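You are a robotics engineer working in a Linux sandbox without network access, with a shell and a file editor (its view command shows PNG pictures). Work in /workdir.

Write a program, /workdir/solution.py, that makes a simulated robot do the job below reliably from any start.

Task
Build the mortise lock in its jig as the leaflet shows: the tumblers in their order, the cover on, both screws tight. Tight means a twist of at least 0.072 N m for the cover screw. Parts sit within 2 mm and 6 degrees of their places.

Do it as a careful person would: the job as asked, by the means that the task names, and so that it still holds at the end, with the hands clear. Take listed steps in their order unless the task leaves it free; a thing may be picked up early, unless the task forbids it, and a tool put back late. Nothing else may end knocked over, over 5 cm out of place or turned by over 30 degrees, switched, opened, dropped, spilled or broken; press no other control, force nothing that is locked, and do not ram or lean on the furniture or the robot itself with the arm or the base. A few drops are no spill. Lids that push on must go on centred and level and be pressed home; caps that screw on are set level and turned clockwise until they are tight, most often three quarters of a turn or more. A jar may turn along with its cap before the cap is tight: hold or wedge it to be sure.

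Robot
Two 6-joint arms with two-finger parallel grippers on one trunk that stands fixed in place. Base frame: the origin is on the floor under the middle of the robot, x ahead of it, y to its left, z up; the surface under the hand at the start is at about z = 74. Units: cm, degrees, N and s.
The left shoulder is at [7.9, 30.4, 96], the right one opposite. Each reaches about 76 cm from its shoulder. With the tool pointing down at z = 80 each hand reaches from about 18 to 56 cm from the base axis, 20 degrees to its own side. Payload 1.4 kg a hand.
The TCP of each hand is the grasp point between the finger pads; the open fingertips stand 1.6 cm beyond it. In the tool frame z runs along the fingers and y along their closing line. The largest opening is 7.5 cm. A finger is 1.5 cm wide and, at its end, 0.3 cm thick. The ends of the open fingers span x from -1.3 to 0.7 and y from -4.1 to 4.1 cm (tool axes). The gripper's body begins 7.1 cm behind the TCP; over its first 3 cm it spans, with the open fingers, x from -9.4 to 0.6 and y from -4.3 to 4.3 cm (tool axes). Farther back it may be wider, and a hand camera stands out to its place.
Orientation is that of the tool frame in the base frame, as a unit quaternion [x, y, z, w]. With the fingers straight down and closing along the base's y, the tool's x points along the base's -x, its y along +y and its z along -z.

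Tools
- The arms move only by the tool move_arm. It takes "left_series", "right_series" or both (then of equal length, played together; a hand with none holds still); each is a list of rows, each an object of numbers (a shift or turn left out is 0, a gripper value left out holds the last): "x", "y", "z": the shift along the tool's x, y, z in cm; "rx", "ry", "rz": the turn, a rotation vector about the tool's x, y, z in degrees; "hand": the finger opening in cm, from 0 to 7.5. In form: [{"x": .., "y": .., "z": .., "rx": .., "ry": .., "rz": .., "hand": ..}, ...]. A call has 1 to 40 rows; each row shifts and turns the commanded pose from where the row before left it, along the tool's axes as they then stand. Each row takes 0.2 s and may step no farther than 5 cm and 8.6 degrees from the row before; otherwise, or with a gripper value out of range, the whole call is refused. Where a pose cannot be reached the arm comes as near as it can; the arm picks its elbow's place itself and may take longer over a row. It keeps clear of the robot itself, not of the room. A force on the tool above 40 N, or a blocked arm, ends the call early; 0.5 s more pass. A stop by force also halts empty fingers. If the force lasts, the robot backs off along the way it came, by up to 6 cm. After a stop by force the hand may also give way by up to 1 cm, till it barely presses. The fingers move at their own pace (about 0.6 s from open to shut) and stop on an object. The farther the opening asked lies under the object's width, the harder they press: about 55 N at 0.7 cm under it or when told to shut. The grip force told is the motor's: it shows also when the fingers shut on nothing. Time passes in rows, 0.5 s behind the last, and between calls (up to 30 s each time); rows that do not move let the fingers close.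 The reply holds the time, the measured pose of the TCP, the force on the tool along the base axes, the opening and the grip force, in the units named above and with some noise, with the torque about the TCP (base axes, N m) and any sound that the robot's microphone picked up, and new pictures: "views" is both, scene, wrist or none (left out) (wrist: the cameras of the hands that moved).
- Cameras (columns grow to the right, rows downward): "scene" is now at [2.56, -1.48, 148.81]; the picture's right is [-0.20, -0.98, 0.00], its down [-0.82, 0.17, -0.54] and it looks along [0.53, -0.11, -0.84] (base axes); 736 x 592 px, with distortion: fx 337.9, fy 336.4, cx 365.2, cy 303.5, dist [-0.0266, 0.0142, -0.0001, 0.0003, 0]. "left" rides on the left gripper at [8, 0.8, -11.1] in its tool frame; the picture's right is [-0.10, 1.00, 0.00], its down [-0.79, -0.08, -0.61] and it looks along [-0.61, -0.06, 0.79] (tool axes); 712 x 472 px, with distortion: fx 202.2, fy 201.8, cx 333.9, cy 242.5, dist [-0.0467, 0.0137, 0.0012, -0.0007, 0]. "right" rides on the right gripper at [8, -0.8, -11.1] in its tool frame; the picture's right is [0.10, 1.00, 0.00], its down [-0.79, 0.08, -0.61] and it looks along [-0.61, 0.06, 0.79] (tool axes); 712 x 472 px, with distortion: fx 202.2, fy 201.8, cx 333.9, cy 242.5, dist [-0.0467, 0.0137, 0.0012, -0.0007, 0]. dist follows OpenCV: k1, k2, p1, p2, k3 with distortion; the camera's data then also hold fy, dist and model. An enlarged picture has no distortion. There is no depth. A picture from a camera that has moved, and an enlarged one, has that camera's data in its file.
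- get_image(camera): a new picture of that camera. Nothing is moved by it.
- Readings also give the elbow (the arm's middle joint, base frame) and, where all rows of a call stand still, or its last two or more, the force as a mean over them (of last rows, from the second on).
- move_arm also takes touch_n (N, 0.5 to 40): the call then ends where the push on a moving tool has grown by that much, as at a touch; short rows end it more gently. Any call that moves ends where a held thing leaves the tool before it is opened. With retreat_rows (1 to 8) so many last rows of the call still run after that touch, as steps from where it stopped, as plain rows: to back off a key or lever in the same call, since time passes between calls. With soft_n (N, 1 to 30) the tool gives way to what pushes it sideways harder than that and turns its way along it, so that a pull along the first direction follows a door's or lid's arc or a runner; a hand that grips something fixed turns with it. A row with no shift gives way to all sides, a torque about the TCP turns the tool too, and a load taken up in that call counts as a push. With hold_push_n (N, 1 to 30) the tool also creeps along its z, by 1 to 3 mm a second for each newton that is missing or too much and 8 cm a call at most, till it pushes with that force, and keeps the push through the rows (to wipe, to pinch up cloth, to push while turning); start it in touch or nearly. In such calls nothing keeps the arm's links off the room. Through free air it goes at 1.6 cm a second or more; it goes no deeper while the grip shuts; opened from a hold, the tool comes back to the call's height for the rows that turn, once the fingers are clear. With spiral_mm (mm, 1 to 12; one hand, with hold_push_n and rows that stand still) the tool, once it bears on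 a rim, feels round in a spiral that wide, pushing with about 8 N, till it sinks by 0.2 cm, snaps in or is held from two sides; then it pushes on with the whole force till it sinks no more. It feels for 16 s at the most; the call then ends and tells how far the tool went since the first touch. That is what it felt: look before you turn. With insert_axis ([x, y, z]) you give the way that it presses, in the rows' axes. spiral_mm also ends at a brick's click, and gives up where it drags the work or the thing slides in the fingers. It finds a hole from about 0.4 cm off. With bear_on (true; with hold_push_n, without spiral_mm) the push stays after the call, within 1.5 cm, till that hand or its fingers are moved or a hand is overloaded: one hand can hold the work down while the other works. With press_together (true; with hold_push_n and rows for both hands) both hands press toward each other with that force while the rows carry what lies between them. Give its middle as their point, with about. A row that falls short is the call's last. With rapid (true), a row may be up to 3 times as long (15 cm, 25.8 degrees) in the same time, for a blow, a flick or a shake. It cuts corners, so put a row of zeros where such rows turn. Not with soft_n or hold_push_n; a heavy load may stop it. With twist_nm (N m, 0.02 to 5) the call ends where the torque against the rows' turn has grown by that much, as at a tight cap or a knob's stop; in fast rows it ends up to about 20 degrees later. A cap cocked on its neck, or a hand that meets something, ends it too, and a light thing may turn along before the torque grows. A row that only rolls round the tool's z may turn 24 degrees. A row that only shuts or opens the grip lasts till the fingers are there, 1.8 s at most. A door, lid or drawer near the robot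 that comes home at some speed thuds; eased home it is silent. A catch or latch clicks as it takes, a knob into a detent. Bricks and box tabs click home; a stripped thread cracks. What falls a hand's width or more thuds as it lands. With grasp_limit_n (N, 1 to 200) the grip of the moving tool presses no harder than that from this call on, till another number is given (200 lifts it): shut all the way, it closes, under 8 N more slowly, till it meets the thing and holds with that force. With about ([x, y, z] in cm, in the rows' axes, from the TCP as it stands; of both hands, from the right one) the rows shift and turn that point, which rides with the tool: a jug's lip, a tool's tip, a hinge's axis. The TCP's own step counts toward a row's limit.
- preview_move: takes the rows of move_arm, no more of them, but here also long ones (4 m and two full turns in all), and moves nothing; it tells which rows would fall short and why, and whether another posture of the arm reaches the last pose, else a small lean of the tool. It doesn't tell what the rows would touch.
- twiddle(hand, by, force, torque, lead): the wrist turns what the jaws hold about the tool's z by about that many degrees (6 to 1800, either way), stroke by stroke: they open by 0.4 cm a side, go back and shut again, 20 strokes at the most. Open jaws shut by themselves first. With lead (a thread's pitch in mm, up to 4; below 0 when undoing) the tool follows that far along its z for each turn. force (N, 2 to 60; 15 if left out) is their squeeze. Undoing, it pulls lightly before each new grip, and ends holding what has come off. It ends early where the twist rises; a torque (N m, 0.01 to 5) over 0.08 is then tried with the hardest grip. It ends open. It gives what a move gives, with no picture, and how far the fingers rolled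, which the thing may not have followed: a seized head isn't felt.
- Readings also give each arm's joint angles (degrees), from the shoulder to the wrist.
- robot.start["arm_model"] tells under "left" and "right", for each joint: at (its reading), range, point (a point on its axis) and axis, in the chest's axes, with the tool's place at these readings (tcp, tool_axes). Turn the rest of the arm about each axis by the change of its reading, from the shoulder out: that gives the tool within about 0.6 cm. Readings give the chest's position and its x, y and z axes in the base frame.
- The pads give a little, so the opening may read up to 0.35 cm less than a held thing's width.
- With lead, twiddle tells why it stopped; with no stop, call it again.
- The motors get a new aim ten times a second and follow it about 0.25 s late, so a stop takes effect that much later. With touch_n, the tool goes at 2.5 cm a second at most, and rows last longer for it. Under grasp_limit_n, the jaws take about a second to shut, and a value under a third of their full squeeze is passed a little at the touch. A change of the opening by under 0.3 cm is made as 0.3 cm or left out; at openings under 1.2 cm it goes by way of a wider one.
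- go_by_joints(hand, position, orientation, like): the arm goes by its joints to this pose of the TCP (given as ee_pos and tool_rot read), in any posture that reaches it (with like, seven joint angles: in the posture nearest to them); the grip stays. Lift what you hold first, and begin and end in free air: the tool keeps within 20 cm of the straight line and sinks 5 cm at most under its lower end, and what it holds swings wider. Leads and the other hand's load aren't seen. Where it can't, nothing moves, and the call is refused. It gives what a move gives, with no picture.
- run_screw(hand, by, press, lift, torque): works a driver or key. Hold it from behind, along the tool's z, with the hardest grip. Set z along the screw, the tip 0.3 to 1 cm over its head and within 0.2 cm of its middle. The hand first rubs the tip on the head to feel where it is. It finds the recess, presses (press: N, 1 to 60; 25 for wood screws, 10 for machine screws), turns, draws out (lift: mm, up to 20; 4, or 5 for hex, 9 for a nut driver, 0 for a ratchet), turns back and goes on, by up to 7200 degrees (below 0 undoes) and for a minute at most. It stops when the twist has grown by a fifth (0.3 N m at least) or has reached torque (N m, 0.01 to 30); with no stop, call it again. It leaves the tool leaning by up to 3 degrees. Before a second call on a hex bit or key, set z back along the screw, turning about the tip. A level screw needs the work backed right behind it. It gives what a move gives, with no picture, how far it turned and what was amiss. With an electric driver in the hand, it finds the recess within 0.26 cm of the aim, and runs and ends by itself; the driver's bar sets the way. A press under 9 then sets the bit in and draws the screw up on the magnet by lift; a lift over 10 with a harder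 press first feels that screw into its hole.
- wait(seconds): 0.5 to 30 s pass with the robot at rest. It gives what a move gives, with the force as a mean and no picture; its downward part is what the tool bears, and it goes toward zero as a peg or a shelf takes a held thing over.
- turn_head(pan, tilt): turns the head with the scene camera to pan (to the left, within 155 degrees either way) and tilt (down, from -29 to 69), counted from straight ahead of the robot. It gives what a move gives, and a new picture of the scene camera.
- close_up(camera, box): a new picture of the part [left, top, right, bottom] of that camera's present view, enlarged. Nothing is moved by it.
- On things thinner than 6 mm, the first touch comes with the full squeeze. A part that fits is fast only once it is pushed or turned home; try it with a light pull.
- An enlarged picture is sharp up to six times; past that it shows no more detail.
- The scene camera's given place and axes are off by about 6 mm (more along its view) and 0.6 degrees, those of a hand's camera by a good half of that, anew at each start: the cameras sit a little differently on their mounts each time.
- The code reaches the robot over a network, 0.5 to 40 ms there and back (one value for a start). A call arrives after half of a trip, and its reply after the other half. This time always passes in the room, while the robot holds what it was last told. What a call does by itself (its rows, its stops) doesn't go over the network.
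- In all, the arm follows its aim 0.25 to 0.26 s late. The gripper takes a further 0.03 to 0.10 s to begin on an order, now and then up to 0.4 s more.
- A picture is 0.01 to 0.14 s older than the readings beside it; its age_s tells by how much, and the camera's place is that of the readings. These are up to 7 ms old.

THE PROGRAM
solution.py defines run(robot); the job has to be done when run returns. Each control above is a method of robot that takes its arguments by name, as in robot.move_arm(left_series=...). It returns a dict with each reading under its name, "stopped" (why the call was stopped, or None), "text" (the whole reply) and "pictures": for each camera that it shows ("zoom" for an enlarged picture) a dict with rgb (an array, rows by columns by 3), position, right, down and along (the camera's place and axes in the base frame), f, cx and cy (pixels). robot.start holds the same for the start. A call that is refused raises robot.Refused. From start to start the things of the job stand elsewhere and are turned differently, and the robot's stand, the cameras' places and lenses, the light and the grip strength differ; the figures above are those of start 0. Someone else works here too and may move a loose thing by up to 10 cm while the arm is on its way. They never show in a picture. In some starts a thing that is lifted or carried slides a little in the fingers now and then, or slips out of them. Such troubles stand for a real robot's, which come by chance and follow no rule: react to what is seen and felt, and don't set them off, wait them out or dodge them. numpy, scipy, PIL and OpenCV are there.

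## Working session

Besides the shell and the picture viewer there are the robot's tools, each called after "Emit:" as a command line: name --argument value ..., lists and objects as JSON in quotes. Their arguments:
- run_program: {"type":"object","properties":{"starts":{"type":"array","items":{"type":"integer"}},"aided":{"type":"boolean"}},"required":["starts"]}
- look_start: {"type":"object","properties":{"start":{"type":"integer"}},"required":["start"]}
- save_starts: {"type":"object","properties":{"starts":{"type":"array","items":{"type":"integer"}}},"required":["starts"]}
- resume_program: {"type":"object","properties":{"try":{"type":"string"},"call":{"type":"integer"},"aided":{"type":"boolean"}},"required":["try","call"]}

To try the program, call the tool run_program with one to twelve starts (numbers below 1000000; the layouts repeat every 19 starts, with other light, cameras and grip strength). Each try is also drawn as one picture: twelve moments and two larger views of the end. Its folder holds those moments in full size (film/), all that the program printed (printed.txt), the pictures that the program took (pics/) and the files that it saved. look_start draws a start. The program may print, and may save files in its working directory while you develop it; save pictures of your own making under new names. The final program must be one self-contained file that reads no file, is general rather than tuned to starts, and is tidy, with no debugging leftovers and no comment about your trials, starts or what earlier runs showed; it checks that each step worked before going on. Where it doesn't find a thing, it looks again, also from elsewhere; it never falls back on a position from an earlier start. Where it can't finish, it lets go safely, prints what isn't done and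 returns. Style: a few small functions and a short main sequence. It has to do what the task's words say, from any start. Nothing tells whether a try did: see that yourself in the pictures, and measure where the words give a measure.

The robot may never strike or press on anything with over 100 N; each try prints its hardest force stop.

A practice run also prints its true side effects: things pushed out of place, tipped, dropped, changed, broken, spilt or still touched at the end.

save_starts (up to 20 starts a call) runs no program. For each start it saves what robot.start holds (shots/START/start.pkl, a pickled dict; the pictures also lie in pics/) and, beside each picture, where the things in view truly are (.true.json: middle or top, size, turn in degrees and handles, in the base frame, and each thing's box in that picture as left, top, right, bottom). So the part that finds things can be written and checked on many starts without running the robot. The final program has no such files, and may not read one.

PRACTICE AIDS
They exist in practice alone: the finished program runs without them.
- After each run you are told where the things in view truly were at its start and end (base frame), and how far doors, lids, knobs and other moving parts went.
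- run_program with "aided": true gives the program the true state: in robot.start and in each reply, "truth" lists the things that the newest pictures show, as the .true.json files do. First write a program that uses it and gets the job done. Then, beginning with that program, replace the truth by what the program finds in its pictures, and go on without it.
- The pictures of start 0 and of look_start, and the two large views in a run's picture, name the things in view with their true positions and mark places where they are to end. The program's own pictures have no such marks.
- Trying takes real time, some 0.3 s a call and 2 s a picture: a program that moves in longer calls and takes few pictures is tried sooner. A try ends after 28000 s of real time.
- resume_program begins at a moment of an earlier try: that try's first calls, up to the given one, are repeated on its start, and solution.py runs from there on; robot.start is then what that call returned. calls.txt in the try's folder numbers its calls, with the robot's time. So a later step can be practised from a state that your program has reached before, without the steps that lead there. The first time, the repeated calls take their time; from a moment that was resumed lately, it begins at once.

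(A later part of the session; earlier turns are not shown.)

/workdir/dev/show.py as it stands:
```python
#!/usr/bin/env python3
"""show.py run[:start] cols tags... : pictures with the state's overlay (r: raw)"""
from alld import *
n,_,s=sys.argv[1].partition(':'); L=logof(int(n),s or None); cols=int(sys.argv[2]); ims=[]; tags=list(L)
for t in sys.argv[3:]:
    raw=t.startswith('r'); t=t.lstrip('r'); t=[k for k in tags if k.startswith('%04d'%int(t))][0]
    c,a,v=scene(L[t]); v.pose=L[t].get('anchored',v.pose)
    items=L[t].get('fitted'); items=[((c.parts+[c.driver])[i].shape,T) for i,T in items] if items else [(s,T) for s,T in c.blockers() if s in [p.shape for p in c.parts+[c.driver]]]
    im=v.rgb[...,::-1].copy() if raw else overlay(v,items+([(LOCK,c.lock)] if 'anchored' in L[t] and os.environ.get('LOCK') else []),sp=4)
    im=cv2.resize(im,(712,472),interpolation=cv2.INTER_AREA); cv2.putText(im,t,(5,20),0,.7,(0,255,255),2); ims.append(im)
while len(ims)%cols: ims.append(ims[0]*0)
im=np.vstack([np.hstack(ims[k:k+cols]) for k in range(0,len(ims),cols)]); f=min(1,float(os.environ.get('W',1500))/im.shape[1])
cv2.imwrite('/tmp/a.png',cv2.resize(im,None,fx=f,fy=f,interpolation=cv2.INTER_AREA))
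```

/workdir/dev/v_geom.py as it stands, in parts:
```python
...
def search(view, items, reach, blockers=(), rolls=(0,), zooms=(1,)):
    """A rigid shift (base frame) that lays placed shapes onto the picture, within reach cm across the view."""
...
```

```bash
cd /workdir/dev; F="^left_\|^right_\|^right j\|^chest\|^head\| lock [01]\|noted\|BLOCKED\|post_obs\|settle\|guesses\|seated"; ./lg 054_start98 "$F" | sed -n '/===== steel/,/===== cover/p' | cut -c1-200 | head -40;  ./lg 056_start105 "$F" | sed -n '/===== brass/,$p' | cut -c1-200 | head -60
```

```text
435 ===== steel tumbler
435 choose_move steel tumbler right w 2.2 pick h-1 t18 place h-0 t18 e76
437 refine 0437r q .87 [. -. -. -.32 -.06 .04]
437 spot steel tumbler True [36.7 -27.3 75.43] yaw -0 down [-.01 .02 -1. ]
437 choose_move steel tumbler right w 2.2 pick h-0 t19 place h-0 t18 e76
440 at grasp [.01 -.03 .14]
441 grip 0 2.11 28.3
443 refine 0443r q .39 [-.07 -.08 -.32 -2.15 7.77 -2.74]
443 check_load:1493 < grasp:1477 < shift_part:1801 < fit_part:1817 < persist:1836 Setback('the steel tumbler is not in the fingers')
444 grip 0 2.11 27.5
447 refine 0446r,0447l q .38 [.25 -.02 .01 -2.52 -6.42 -.65]
447 check_load:1493 < sight_load:1544 < put_in:1617 < deliver:1785 < shift_part:1795 < fit_part:1817 < persist:1836 Setback('the steel tumbler is not in the fingers')
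448 grip 0 2.11 27.3
453 grip 3.08 3.1 .0
454 choose_move steel tumbler right w 2.2 pick h-0 t18 place h-0 t18 e76
456 refine 0456r q .88 [-.02 -. .02 -.31 .06 .06]
456 spot steel tumbler True [36.78 -27.37 75.43] yaw -1 down [-.01 .02 -1. ]
456 choose_move steel tumbler right w 2.2 pick h-1 t18 place h-0 t18 e76
460 at grasp [.04 -.06 .13]
461 grip 0 2.11 27.9
463 refine 0463r q .77 [.08 .01 -.03 1.79 .21 .41]
466 refine 0465r,0466l q .83 [-.04 .01 .02 -2.17 -.09 -.54]
471 refine 0470r,0471l q .84 [-.01 .01 .01 -.17 -.2 .4 ]
478 refine 0477r,0478l q .82 [-. -. -.01 -.16 -.07 -.04]
480 grip 2.71 2.71 .2
483 refine 0482r,0483l q .85 [-.02 -.09 .06 -1.15 .2 1.39]
483 ===== cover
1244 ===== brass tumbler
1244 choose_move brass tumbler right w 2.2 pick h-13 t31 place h-1 t30 e81
1246 refine 1246r q .87 [.01 -. -.01 -.27 .01 -.14]
1246 spot brass tumbler True [44.08 -34.2 75.47] yaw -14 down [-.01 .02 -1. ]
1246 choose_move brass tumbler right w 2.2 pick h-14 t31 place h-1 t30 e81
1250 at grasp [-.01 -.08 -.03]
1251 grip 0 2.09 26.7
1253 refine 1253r q .33 [-.13 -.18 -.79 3.15 13.64 -1.37]
1253 check_load:1521 < grasp:1505 < shift_part:1875 < fit_part:1891 < persist:1912 Setback('the brass tumbler is not in the fingers')
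1254 grip 0 2.09 26.6
1257 refine 1256r,1257l q .42 [-.02 -.43 .14 -6.37 -2.09 -1.48]
1264 refine 1263r,1264l q .42 [-.34 .23 .22 -.31 .92 -3.21]
1273 STOPPED move_arm stopped in row 11 (right hand): the held thing left the tool; the commanded pose is now the measured one
1273 follow:692 < press:752 < try_entry:1604 < <genexpr>:1650 < put_in:1650 < deliver:1859 < shift_part:1869 < fit_part:1891 < persist:1912 Setback('the right arm was stopped: stopped in row 11 (right
1274 grip 0 1.01 27.5
1279 grip 1.0 .99 .2
1280 choose_move brass tumbler right w 2.2 pick h-14 t31 place h-1 t30 e81
1282 spot brass tumbler False
1283 spot brass tumbler False
1283 approach:1466 < shift_part:1872 < fit_part:1891 < persist:1912 Setback('the brass tumbler is not where it was')
1300 refine 1299r,1300l q .80 [1.02 -2.86 .4 -4.55 8.77 3.02]
1300 refine 1299r,1300l q .50 [-.73 -.58 .38 -7.27 3.96 9.33]
1300 refine 1299r,1300l q .90 [ . -.06 -.28 -10.91 -7.99 3.79]
1300 spot brass tumbler True [56.58 -7.66 75.68] yaw 6 down [.03 .27 -.96]
1300 choose_move brass tumbler None
1303 refine 1302r,1303l q .89 [ . .01 .05 -17.25 .82 5.94]
1303 refine 1302r,1303l q .44 [-.1 -.4 -.25 25.86 -.59 13.94]
1303 refine 1302r,1303l q .89 [. -. -. -.21 -.03 .02]
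1303 refine 1302r,1303l q .89 [.01 .01 -.08 -1.55 -.12 .35]
1303 refine 1302r,1303l q .89 [ .02 .03 .15 -18.25 .14 .18]
1303 spot brass tumbler True [56.58 -7.65 75.6 ] yaw 6 down [.03 .3 -.95]
1303 choose_move brass tumbler None
1303 approach:1466 < shift_part:1872 < fit_part:1891 < persist:1912 Setback('the brass tumbler cannot be reached')
1320 refine 1319r,1320l q .87 [1.02 -2.94 .11 -7.29 1.04 5.07]
1320 refine 1319r,1320l q .50 [-.68 -.56 .4 -3.67 5.45 10.98]
1320 refine 1319r,1320l q .89 [-.01 .02 .02 -8.75 -.45 .57]
1320 spot brass tumbler True [56.58 -7.67 75.68] yaw 6 down [.03 .28 -.96]
1320 choose_move brass tumbler None
1323 refine 1322r,1323l q .88 [ .01 .02 .04 -16.84 .9 6.07]
1323 refine 1322r,1323l q .44 [-.11 -.43 -.3 24.83 -2.36 13.42]
1323 refine 1322r,1323l q .88 [-. . . -.12 -.02 . ]
1323 refine 1322r,1323l q .88 [.01 .02 -.08 -.89 -.03 .55]
1323 refine 1322r,1323l q .88 [ .04 .03 .1 -17.76 .94 .05]
1323 spot brass tumbler True [56.59 -7.65 75.6 ] yaw 6 down [.03 .29 -.96]
1323 choose_move brass tumbler None
1323 approach:1466 < shift_part:1872 < fit_part:1891 < persist:1912 Setback('the brass tumbler cannot be reached')
1341 refine 1340r,1341l q .75 [1. -2.86 .47 2.27 1.53 4.68]
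1341 refine 1340r,1341l q .50 [-.73 -.59 .32 -5.19 9.66 6.87]
1341 refine 1340r,1341l q .89 [ .01 -.07 -.35 -16.97 -1.25 1.08]
1341 spot brass tumbler True [56.57 -7.66 75.68] yaw 6 down [.03 .25 -.97]
1341 choose_move brass tumbler None
1344 refine 1343r,1344l q .88 [ .01 .02 .05 -17. .92 5.95]
1344 refine 1343r,1344l q .40 [-.12 -.37 -.25 33.73 -2.14 6.39]
1344 refine 1343r,1344l q .88 [-. -. -. -.16 -.02 .01]
1344 refine 1343r,1344l q .88 [.01 .02 -.08 -2.39 -.13 .48]
1344 refine 1343r,1344l q .88 [ .01 .02 .16 -18.12 -.13 .24]
1344 spot brass tumbler True [56.58 -7.65 75.6 ] yaw 6 down [.03 .29 -.96]
1344 choose_move brass tumbler None
1344 approach:1466 < shift_part:1872 < fit_part:1891 < persist:1912 Setback('the brass tumbler cannot be reached')
1362 refine 1361r,1362l q .76 [1. -2.86 .49 3.68 2.26 4.65]
```

```bash
cd /workdir/dev; ./show.py 56:105 3 1246 1253 1256 1257 1302 1303; cd ../runs; python3 - <<'EOF'
import re,glob,collections,numpy as np
Q=collections.defaultdict(list)
for f in glob.glob('05[46]_*/log.txt'):
    part=None; held=False
    for l in open(f):
        m=re.search(r'===== (.*)',l)
        if m: part=m.group(1)
        m=re.search(r'grip (\S+) (\S+)',l)
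        if m: held=float(m.group(1))==0 and float(m.group(2))>0.2
        m=re.search(r'refine (\S+) q (\S+)',l)
        if m and held: Q[part,',' in m.group(1)].append(float(m.group(2)))
for k,v in Q.items(): print(k,len(v),np.sort(v)[:12],np.median(v))
EOF
```

```text
('uncover', False) 2 [0.83 0.86] 0.845
('switch', False) 22 [0.69 0.72 0.75 0.75 0.77 0.78 0.79 0.79 0.81 0.81 0.81 0.82] 0.815
('switch', True) 171 [0.71 0.71 0.72 0.72 0.72 0.72 0.73 0.73 0.73 0.73 0.73 0.73] 0.77
('motor', False) 23 [0.7  0.71 0.72 0.72 0.73 0.73 0.74 0.75 0.75 0.75 0.76 0.76] 0.76
('motor', True) 68 [0.64 0.64 0.65 0.65 0.65 0.65 0.65 0.65 0.66 0.66 0.66 0.66] 0.73
('latch', False) 19 [0.78 0.8  0.81 0.81 0.82 0.82 0.83 0.83 0.84 0.84 0.84 0.85] 0.84
('latch', True) 62 [0.77 0.78 0.78 0.78 0.79 0.79 0.8  0.8  0.8  0.8  0.8  0.8 ] 0.83
('spring', False) 24 [0.47 0.49 0.54 0.56 0.6  0.63 0.68 0.73 0.73 0.77 0.79 0.81] 0.815
('spring', True) 98 [0.57 0.63 0.65 0.68 0.68 0.69 0.69 0.7  0.7  0.7  0.7  0.71] 0.78
('follower', False) 22 [0.51 0.59 0.73 0.74 0.74 0.75 0.76 0.76 0.77 0.77 0.77 0.77] 0.77
('follower', True) 77 [0.63 0.65 0.68 0.71 0.71 0.72 0.73 0.73 0.73 0.73 0.73 0.74] 0.78
('cam', False) 15 [0.76 0.77 0.78 0.8  0.8  0.8  0.81 0.81 0.82 0.82 0.82 0.83] 0.81
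('cam', True) 44 [0.77 0.78 0.78 0.78 0.79 0.79 0.8  0.8  0.81 0.81 0.81 0.81] 0.82
('rocker', False) 24 [0.71 0.72 0.73 0.73 0.74 0.74 0.74 0.76 0.77 0.77 0.78 0.8 ] 0.8
('rocker', True) 39 [0.74 0.75 0.76 0.76 0.77 0.78 0.78 0.78 0.78 0.78 0.79 0.8 ] 0.82
('deadbolt', False) 15 [0.82 0.83 0.83 0.83 0.84 0.85 0.85 0.86 0.86 0.86 0.87 0.87] 0.86
('deadbolt', True) 52 [0.54 0.78 0.78 0.79 0.8  0.8  0.8  0.81 0.81 0.81 0.81 0.81] 0.83
('brass tumbler', False) 13 [0.33 0.76 0.77 0.77 0.78 0.78 0.79 0.79 0.79 0.8  0.8  0.8 ] 0.79
('brass tumbler', True) 38 [0.42 0.42 0.75 0.75 0.79 0.81 0.82 0.82 0.82 0.83 0.83 0.83] 0.84
('black tumbler', False) 12 [0.78 0.79 0.79 0.8  0.8  0.8  0.8  0.81 0.82 0.82 0.83 0.83] 0.8
('black tumbler', True) 36 [0.75 0.76 0.78 0.78 0.78 0.78 0.79 0.79 0.79 0.79 0.79 0.8 ] 0.81
('steel tumbler', False) 14 [0.39 0.74 0.77 0.77 0.77 0.78 0.8  0.8  0.81 0.81 0.81 0.82] 0.8
('steel tumbler', True) 68 [0.38 0.73 0.79 0.8  0.8  0.8  0.82 0.82 0.82 0.82 0.82 0.82] 0.84
('cover', False) 173 [0.75 0.77 0.78 0.79 0.79 0.79 0.79 0.79 0.79 0.79 0.8  0.8 ] 0.85
('left screw', False) 20 [0.64 0.68 0.68 0.7  0.72 0.72 0.73 0.73 0.74 0.75 0.75 0.76] 0.75
('left screw', True) 96 [0.66 0.67 0.67 0.69 0.69 0.71 0.72 0.72 0.72 0.72 0.73 0.73] 0.77
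('right screw', False) 22 [0.64 0.65 0.68 0.69 0.69 0.7  0.71 0.72 0.74 0.74 0.75 0.76] 0.755
('right screw', True) 94 [0.59 0.62 0.66 0.67 0.67 0.67 0.68 0.68 0.68 0.69 0.69 0.69] 0.76
('driver', False) 100 [0.43 0.44 0.44 0.44 0.45 0.46 0.48 0.48 0.49 0.49 0.57 0.58] 0.79
('driver', True) 465 [0.21 0.23 0.24 0.25 0.26 0.26 0.26 0.27 0.27 0.27 0.27 0.27] 0.62
('end', False) 11 [0.29 0.3  0.3  0.3  0.3  0.31 0.31 0.31 0.32 0.72 0.88] 0.31
```

View /tmp/a.png

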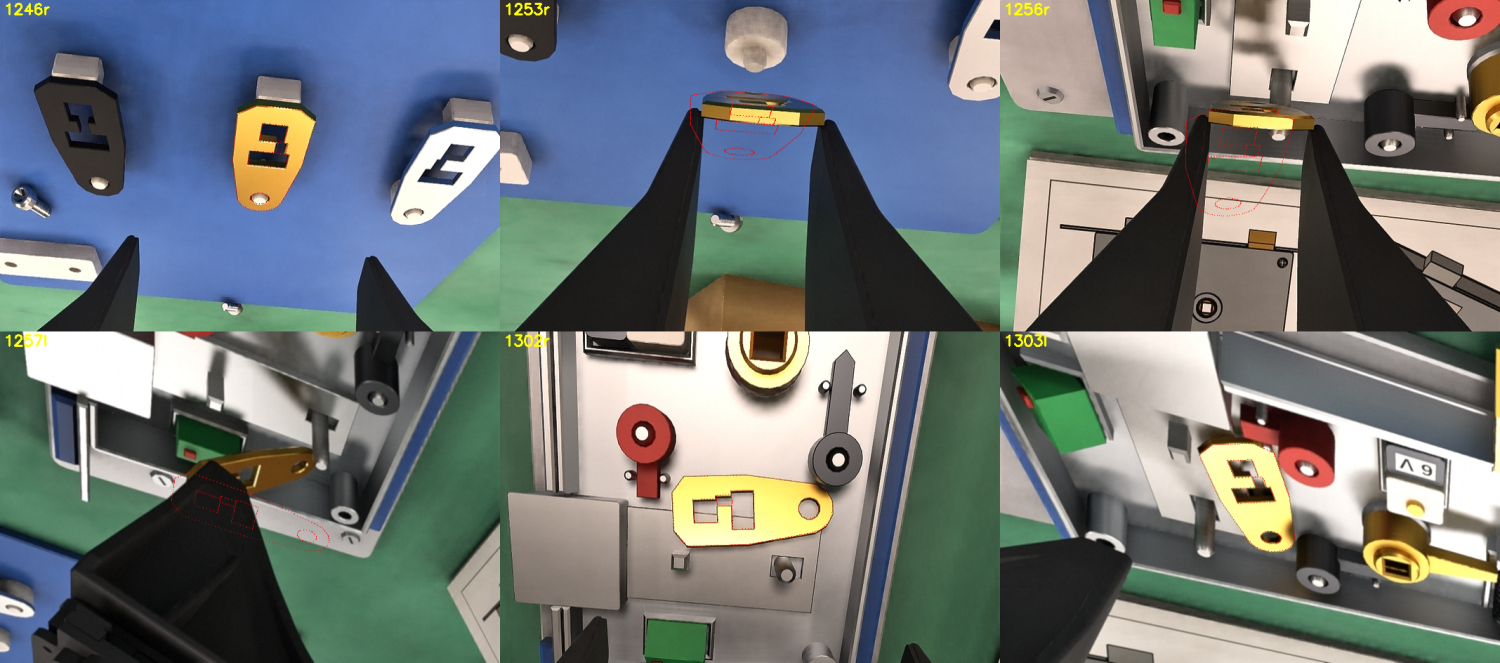

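```bash
cd /workdir/dev; F="^left_\|^right_\|^right j\|^chest\|^head\| lock [01]\|noted\|BLOCKED\|post_obs\|settle\|seated"; ./lg 056_start116 "$F" | sed -n '/===== left screw/,/===== driver/p' | cut -c1-180 | head -110
```

```text
512 ===== left screw
525 choose_move left screw right w 1.8 pick h28 t36 place h-50 t36 e123
527 guesses ['1.44', '1.09', '1.04', '0.97', '0.85']
527 refine 0527r q .65 [-.2 -.12 -. -.02 -.01 1.68]
527 spot left screw True [59.19 -36.97 74.86] yaw -54 down [.99 -. -.15]
527 choose_move left screw right w 1.8 pick h36 t36 place h-50 t36 e123
529 ground 74.7655097630796 74.95581635982403
534 at grasp [-.05 -. -.07]
535 grip 0 1.68 53.8
537 refine 0537r q .72 [-.07 -. -.01 3.4 -2.04 -2.47]
542 grip 2.68 2.69 .1
543 choose_move left screw right w .92 pick h-140 t-28 place h48 t52 e99
545 guesses ['1.58', '1.21', '0.92', '0.90', '0.89']
545 refine 0545r q .72 [.02 -. -. .12 -.15 1.05]
545 spot left screw True [41.88 -51.04 74.36] yaw -140 down [.99 . -.13]
545 choose_move left screw right w .92 pick h-140 t-30 place h48 t52 e99
547 ground 74.32702935671604 74.45335504999733
554 at grasp [-.02 .02 .08]
555 grip 0 .76 54.1
557 refine 0557r q .76 [-.05 -.13 -.22 -1.41 3.05 -2.53]
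562 refine 0561r,0562l q .74 [-.08 -.13 .01 -1.09 -.54 .15]
567 refine 0566r,0567l q .78 [.05 .06 -. 1.92 -.61 -.55]
571 refine 0570r,0571l q .76 [-.01 -.01 -.01 -1.13 .42 .04]
573 grip 1.36 1.37 .2
576 refine 0575r,0576l q .82 [.03 .03 -.16 1.69 -1.78 .53]
576 ===== right screw
576 choose_move right screw right w 1.6 pick h63 t41 place h5 t42 e96
578 guesses ['1.20', '1.15', '1.05', '0.98', '0.91']
578 refine 0578r q .55 [.11 .57 . .07 .13 5.51]
578 spot right screw True [60.79 -18.69 74.39] yaw -20 down [.98 . -.2 ]
578 choose_move right screw None
578 approach:1466 < shift_part:1872 < fit_part:1891 < persist:1912 Setback('the right screw cannot be reached')
591 choose_move right screw right w 1.8 pick h-51 t42 place h-50 t42 e113
593 guesses ['1.48', '1.19', '1.17', '1.12', '1.12']
593 refine 0593r q .64 [-.1 .03 . -.03 -.1 -3.82]
593 spot right screw True [62.05 -19.11 74.37] yaw 171 down [.99 -. -.17]
593 choose_move right screw None
593 approach:1466 < shift_part:1872 < fit_part:1891 < persist:1912 Setback('the right screw cannot be reached')
605 choose_move right screw right w 1.8 pick h-51 t42 place h-50 t42 e113
607 guesses ['1.46', '1.15', '1.14', '1.13', '1.12']
607 refine 0607r q .60 [-.16 -.01 -. -. .12 -9.02]
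607 spot right screw True [61.96 -19.18 74.36] yaw 167 down [.98 -. -.17]
607 choose_move right screw None
607 approach:1466 < shift_part:1872 < fit_part:1891 < persist:1912 Setback('the right screw cannot be reached')
619 choose_move right screw right w 1.6 pick h63 t41 place h5 t42 e96
621 guesses ['0.80', '1.03', '0.82', '1.00', '0.90']
621 refine 0621r q .50 [.02 -.02 . -.02 -.03 .86]
621 spot right screw False
622 guesses ['1.03', '0.99', '1.18', '1.07', '1.02']
622 refine 0622r q .30 [.1 .09 . -. . .55]
622 spot right screw False
622 approach:1466 < shift_part:1872 < fit_part:1891 < persist:1912 Setback('the right screw is not where it was')
634 choose_move right screw right w 1.8 pick h-51 t42 place h-50 t42 e113
636 guesses ['1.37', '1.17', '1.14', '1.12', '1.09']
636 refine 0636r q .61 [-.16 .04 . -.02 -.1 -8.05]
636 spot right screw True [62. -19.18 74.36] yaw 169 down [.99 -.01 -.16]
636 choose_move right screw None
636 approach:1466 < shift_part:1872 < fit_part:1891 < persist:1912 Setback('the right screw cannot be reached')
648 choose_move right screw right w .92 pick h41 t41 place h-20 t42 e76
650 guesses ['1.03', '1.08', '1.18', '1.05', '0.99']
650 refine 0650r q .47 [.3 .2 -. -.03 .04 1.51]
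650 spot right screw False
651 guesses ['0.90', '1.13', '1.17', '1.33', '1.27']
651 refine 0651r q .63 [.29 .48 . -. -.01 .5 ]
651 spot right screw True [60.94 -18.22 74.37] yaw -7 down [.98 -. -.18]
651 choose_move right screw None
651 approach:1466 < shift_part:1872 < fit_part:1891 < persist:1912 Setback('the right screw cannot be reached')
663 choose_move right screw right w 1.6 pick h62 t41 place h5 t42 e96
665 guesses ['0.78', '0.98', '0.86', '0.74', '0.90']
665 spot right screw False
666 guesses ['1.17', '1.09', '0.99', '0.92', '0.88']
666 refine 0666r q .47 [-.15 -.1 -. . -. -.44]
666 spot right screw False
666 approach:1466 < shift_part:1872 < fit_part:1891 < persist:1912 Setback('the right screw is not where it was')
678 choose_move right screw right w 1.6 pick h63 t41 place h5 t42 e96
680 guesses ['0.60', '1.03', '1.01', '0.87', '0.87']
680 refine 0680r q .47 [. -.02 . -.06 -.11 .36]
680 spot right screw False
681 guesses ['1.11', '0.94', '0.86', '0.97', '1.23']
681 refine 0681r q .46 [.56 .28 . . -. -4.03]
681 spot right screw False
681 approach:1466 < shift_part:1872 < fit_part:1891 < persist:1912 Setback('the right screw is not where it was')
693 choose_move right screw right w 1.8 pick h-51 t42 place h-50 t42 e113
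695 guesses ['1.54', '1.33', '1.22', '1.15', '1.11']
695 refine 0695r q .63 [-.1 .06 -. -. .04 1.39]
695 spot right screw True [62.01 -19.12 74.36] yaw -177 down [.99 -. -.17]
695 choose_move right screw right w 1.9 pick h-52 t42 place h-15 t42 e116
697 ground 73.87129434044799 74.47970613384082
705 at grasp [-.11 -.07 -.04]
706 grip 0 .76 53.8
712 grip 1.76 1.76 .1
713 choose_move right screw right w .92 pick h-0 t12 place h40 t12 e81
715 guesses ['1.51', '1.21', '1.01', '1.00', '0.96']
715 refine 0715r q .74 [. -. -. -.03 -.01 -.26]
715 spot right screw True [34.79 -22.63 74.38] yaw -63 down [.98 . -.19]
715 choose_move right screw right w .92 pick h-63 t-27 place h36 t52 e97
717 guesses ['1.52', '1.16', '0.94', '0.88', '0.81']
717 refine 0717r q .63 [.02 .04 -. .03 .01 4.18]
717 spot right screw True [34.89 -22.47 74.36] yaw -58 down [.99 -. -.14]
719 ground 73.81992764795277 74.45725803219212
724 at grasp [-.14 -. .07]
725 grip 0 .76 54.0
727 refine 0727r q .79 [.06 -.01 -.19 -3.07 -1.26 -1.52]
731 refine 0730r,0731l q .76 [-.1 -.07 .06 1.14 -2.11 .31]
734 refine 0733r,0734l q .76 [.02 -.03 -.02 .89 -3.17 -.03]
740 refine 0739r,0740l q .62 [.07 .1 -.06 -3.01 5.76 -.21]
742 grip 1.36 1.37 .0
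745 refine 0744r,0745l q .79 [.06 .1 -.21 -1.3 -2.79 .69]
745 ===== driver
```

```bash
cd /workdir/dev; wc -l v_*.py; cat m; cat v_kit.py
```

```text
   216 v_arm.py
    37 v_case.py
   192 v_cell.py
    74 v_chain.py
   181 v_drive.py
   392 v_geom.py
   434 v_hand.py
   122 v_job.py
    92 v_kit.py
    70 v_parts.py
   161 v_scene.py
  1971 total
#!/bin/bash
cd /workdir/dev; python3 mk.py v_geom v_case v_parts v_chain v_arm v_scene v_kit v_cell v_hand v_drive v_job "$@"


# ---------------------------------------------------------------- the parts

ALONG, ACROSS, ANY = (0, 180), (90, 270), range(0, 360, 15)  # headings of the hand on a part
SPARE = 3  # grasps of this rank only serve to move a part about on the bench


class Part:
    """A part of the lock.

    seat is its pose in the lock, and entry how far above that it first meets what guides it in.
    """

    def __init__(self, name, shape, seat, entry, grips, bases=None, raised=0.0, same=(np.eye(4),), opening=1.0, drop=0.22):
        self.name, self.shape, self.seat, self.entry, self.grips = name, shape, seat, entry, grips
        self.bases, self.same = shape.bases if bases is None else np.array(bases, float), np.array(same)
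        self.raised, self.opening, self.drop = raised, opening, drop
        self.level, self.squeeze = TABLE + 0.25 + 1.3 * (raised > 0), 200 if shape.radius > 8 or shape is SCREW else 30
        self.push = 1.2 if shape is SCREW else 3.5  # how hard it is pressed in
        self.blur = 0.5 if shape is SPRING else 0.17 + 0.012 * shape.radius  # how far off its seat it may seem to be
        self.looks = SCREW_GLINT if shape is SCREW else shape
        self.pose = self.origin = self.goal = None
        self.done = self.tight = self.tumbled = False
        self.flops, self.decoys = [], []  # grasps that did not work out, and poses at which it was sought in vain

    @cached_property
    def grasps(self):
        """Tool poses on the part at which the fingers keep clear of the rest of it, their widths, and their ranks."""
        G, widths, ranks = map(np.array, zip(*self.grips, *spare_grips(self.shape) * (len(self.bases) > 1)))
        free = clearance([(self.shape, np.eye(4))], carry(G, gripper_balls(widths + 0.4)), 0.3) > 0.1
        return G[free], widths[free], ranks[free]

    @property
    def middle(self):
        return apply(self.pose, self.shape.middle)

    @property
    def upright(self):
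        return np.argmax(self.bases @ -self.pose[2, :3]) == 0


def grips(*places, first=0):
    """Grasps at places (x, y, height of the fingertips, headings of the hand, width) on a part, ranked in this order."""
    rises = {tilt: 0.3 * np.cos(np.radians(tilt)) + 0.56 * abs(np.sin(np.radians(tilt))) for tilt in range(-60, 61, 6)}
    return [(tool_pose((x, y, tip + rises[tilt]), heading, tilt) @ inv(PINCH), width, rank)
            for rank, (x, y, tip, headings, width) in enumerate(places, first) for heading, tilt in product(headings, rises)]


def spare_grips(shape):
    """Grasps across each piece of a shape, from all round."""
    return [(shift(*(cloud.min(0) + cloud.max(0)) / 2) @ across @ turn(x=flip) @ turn(y=tilt) @ inv(PINCH), width, SPARE)
            for cloud, *_ in shape.clouds for width, across in zip(np.ptp(cloud, axis=0), (turn(z=90), np.eye(4), turn(x=90)))
            for flip, tilt in product((0, 180), range(0, 360, 12)) if 0.35 < width < 4]


def hub_grips(width, *tips):
    return grips(*[(0, 0, tip, ANY, width) for tip in tips])


def screw_grips():
    """Grasps on a screw's head with its tip towards the hand's camera, and spare ones for a screw that lies."""
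    spare = grips((1.3, 0, 0, ALONG, 0.92), (0.9, 0, 0, ACROSS, 1.8), first=SPARE)
    spare += grips((1.1, 0, 0, (25, 155, 205, 335), 1.6), (0.9, 0, 0, (55, 125, 235, 305), 1.9), first=SPARE + 4)
    return [(tool_pose((0, 0, 1.56), 0, tilt) @ shift(0.25, 0, -0.03) @ inv(PINCH), 0.92, 0) for tilt in range(42, 63, 2)] + [
        (turn(y=-80) @ shift(z=-0.03) @ G, width, rank) for G, width, rank in spare]


def driver_grips():
    return [(tool_pose((0, 0, -depth), 0, tilt), 4.2, 0) for depth, tilt in product((3.5, 5), range(0, 91, 3))]


def kit():
    """The parts in the leaflet's order."""
    return [
        Part('switch', SWITCH, shift(-1.2, -7.4), 0.4, grips((0, 0, 0.6, ALONG, 1.0), (0, 0, 0.6, ACROSS, 2.0)), drop=0.32),
        Part('motor', MOTOR, shift(-2.7, 2.2), 0.4, grips((0.1, 0, 0.55, ALONG, 1.8), (0, 0, 0.55, ACROSS, 2.8)), drop=0.32),
        Part('latch', LATCH, shift(-3.1, 5.8), 1.83, grips(*[(x, 0, 0.12, ALONG, 0.69) for x in (1.1, 1.6, 2.1)],
                                                           (-1.2, 0, 0.3, ALONG, 2.4), (4.6, 0, 0.75, ACROSS, 0.39))),
        Part('spring', SPRING, shift(3.17, 5.8), 1.5, grips((0, 0, 0.42, ALONG, 1.2)), [(0, 0, -1), (1, 0, 0)],
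             same=(np.eye(4), turn(z=180)), opening=0.4, drop=0.5),
        Part('follower', FOLLOWER, shift(1, 1.6, -0.35) @ turn(z=2), 0.6, hub_grips(2.27, 1.0, 1.2), drop=0.35),
        Part('cam', CAM, shift(-2.4, -1), 1.6, hub_grips(1.6, 0.7, 0.85)),
        Part('rocker', ROCKER, shift(3.4, -1.2), 1.6, hub_grips(1.49, 0.7, 0.85)),
        Part('deadbolt', DEADBOLT, shift(-3.04, -4.6), 2.25,
             grips((-0.6, 0, 0.8, ALONG, 3.4), (-0.35, 0, 0.8, ALONG, 3.4), (-1.7, 0, 0.55, ACROSS, 3.4))),
        *[Part(name + ' tumbler', tumbler(neck, colour), shift(2.2, -4.6, z), 2.25 - z, grips((-3, 0, -0.12, ALONG, 2.2)),
               [(0, 0, -1)], raised=0.8, drop=min(0.65, 1.38 - z))
          for name, colour, neck, z in (('brass', 'gold', 0.35, 0.3), ('black', 'black', 0, 0.6), ('steel', 'steel', -0.35, 0.9))],
        Part('cover', COVER, shift(z=1.6), 0.65, grips((1, 1.6, 0.4, ANY, 2.68)), [(0, 0, -1)], raised=0.8),
        *[Part(name + ' screw', SCREW, shift(x, y, 1.05), 0.75, screw_grips(), [(0.985, 0, -0.174)], same=turned(), drop=0.45)
          for name, (x, y) in zip(('left', 'right'), SCREW_HOLES)]]
```

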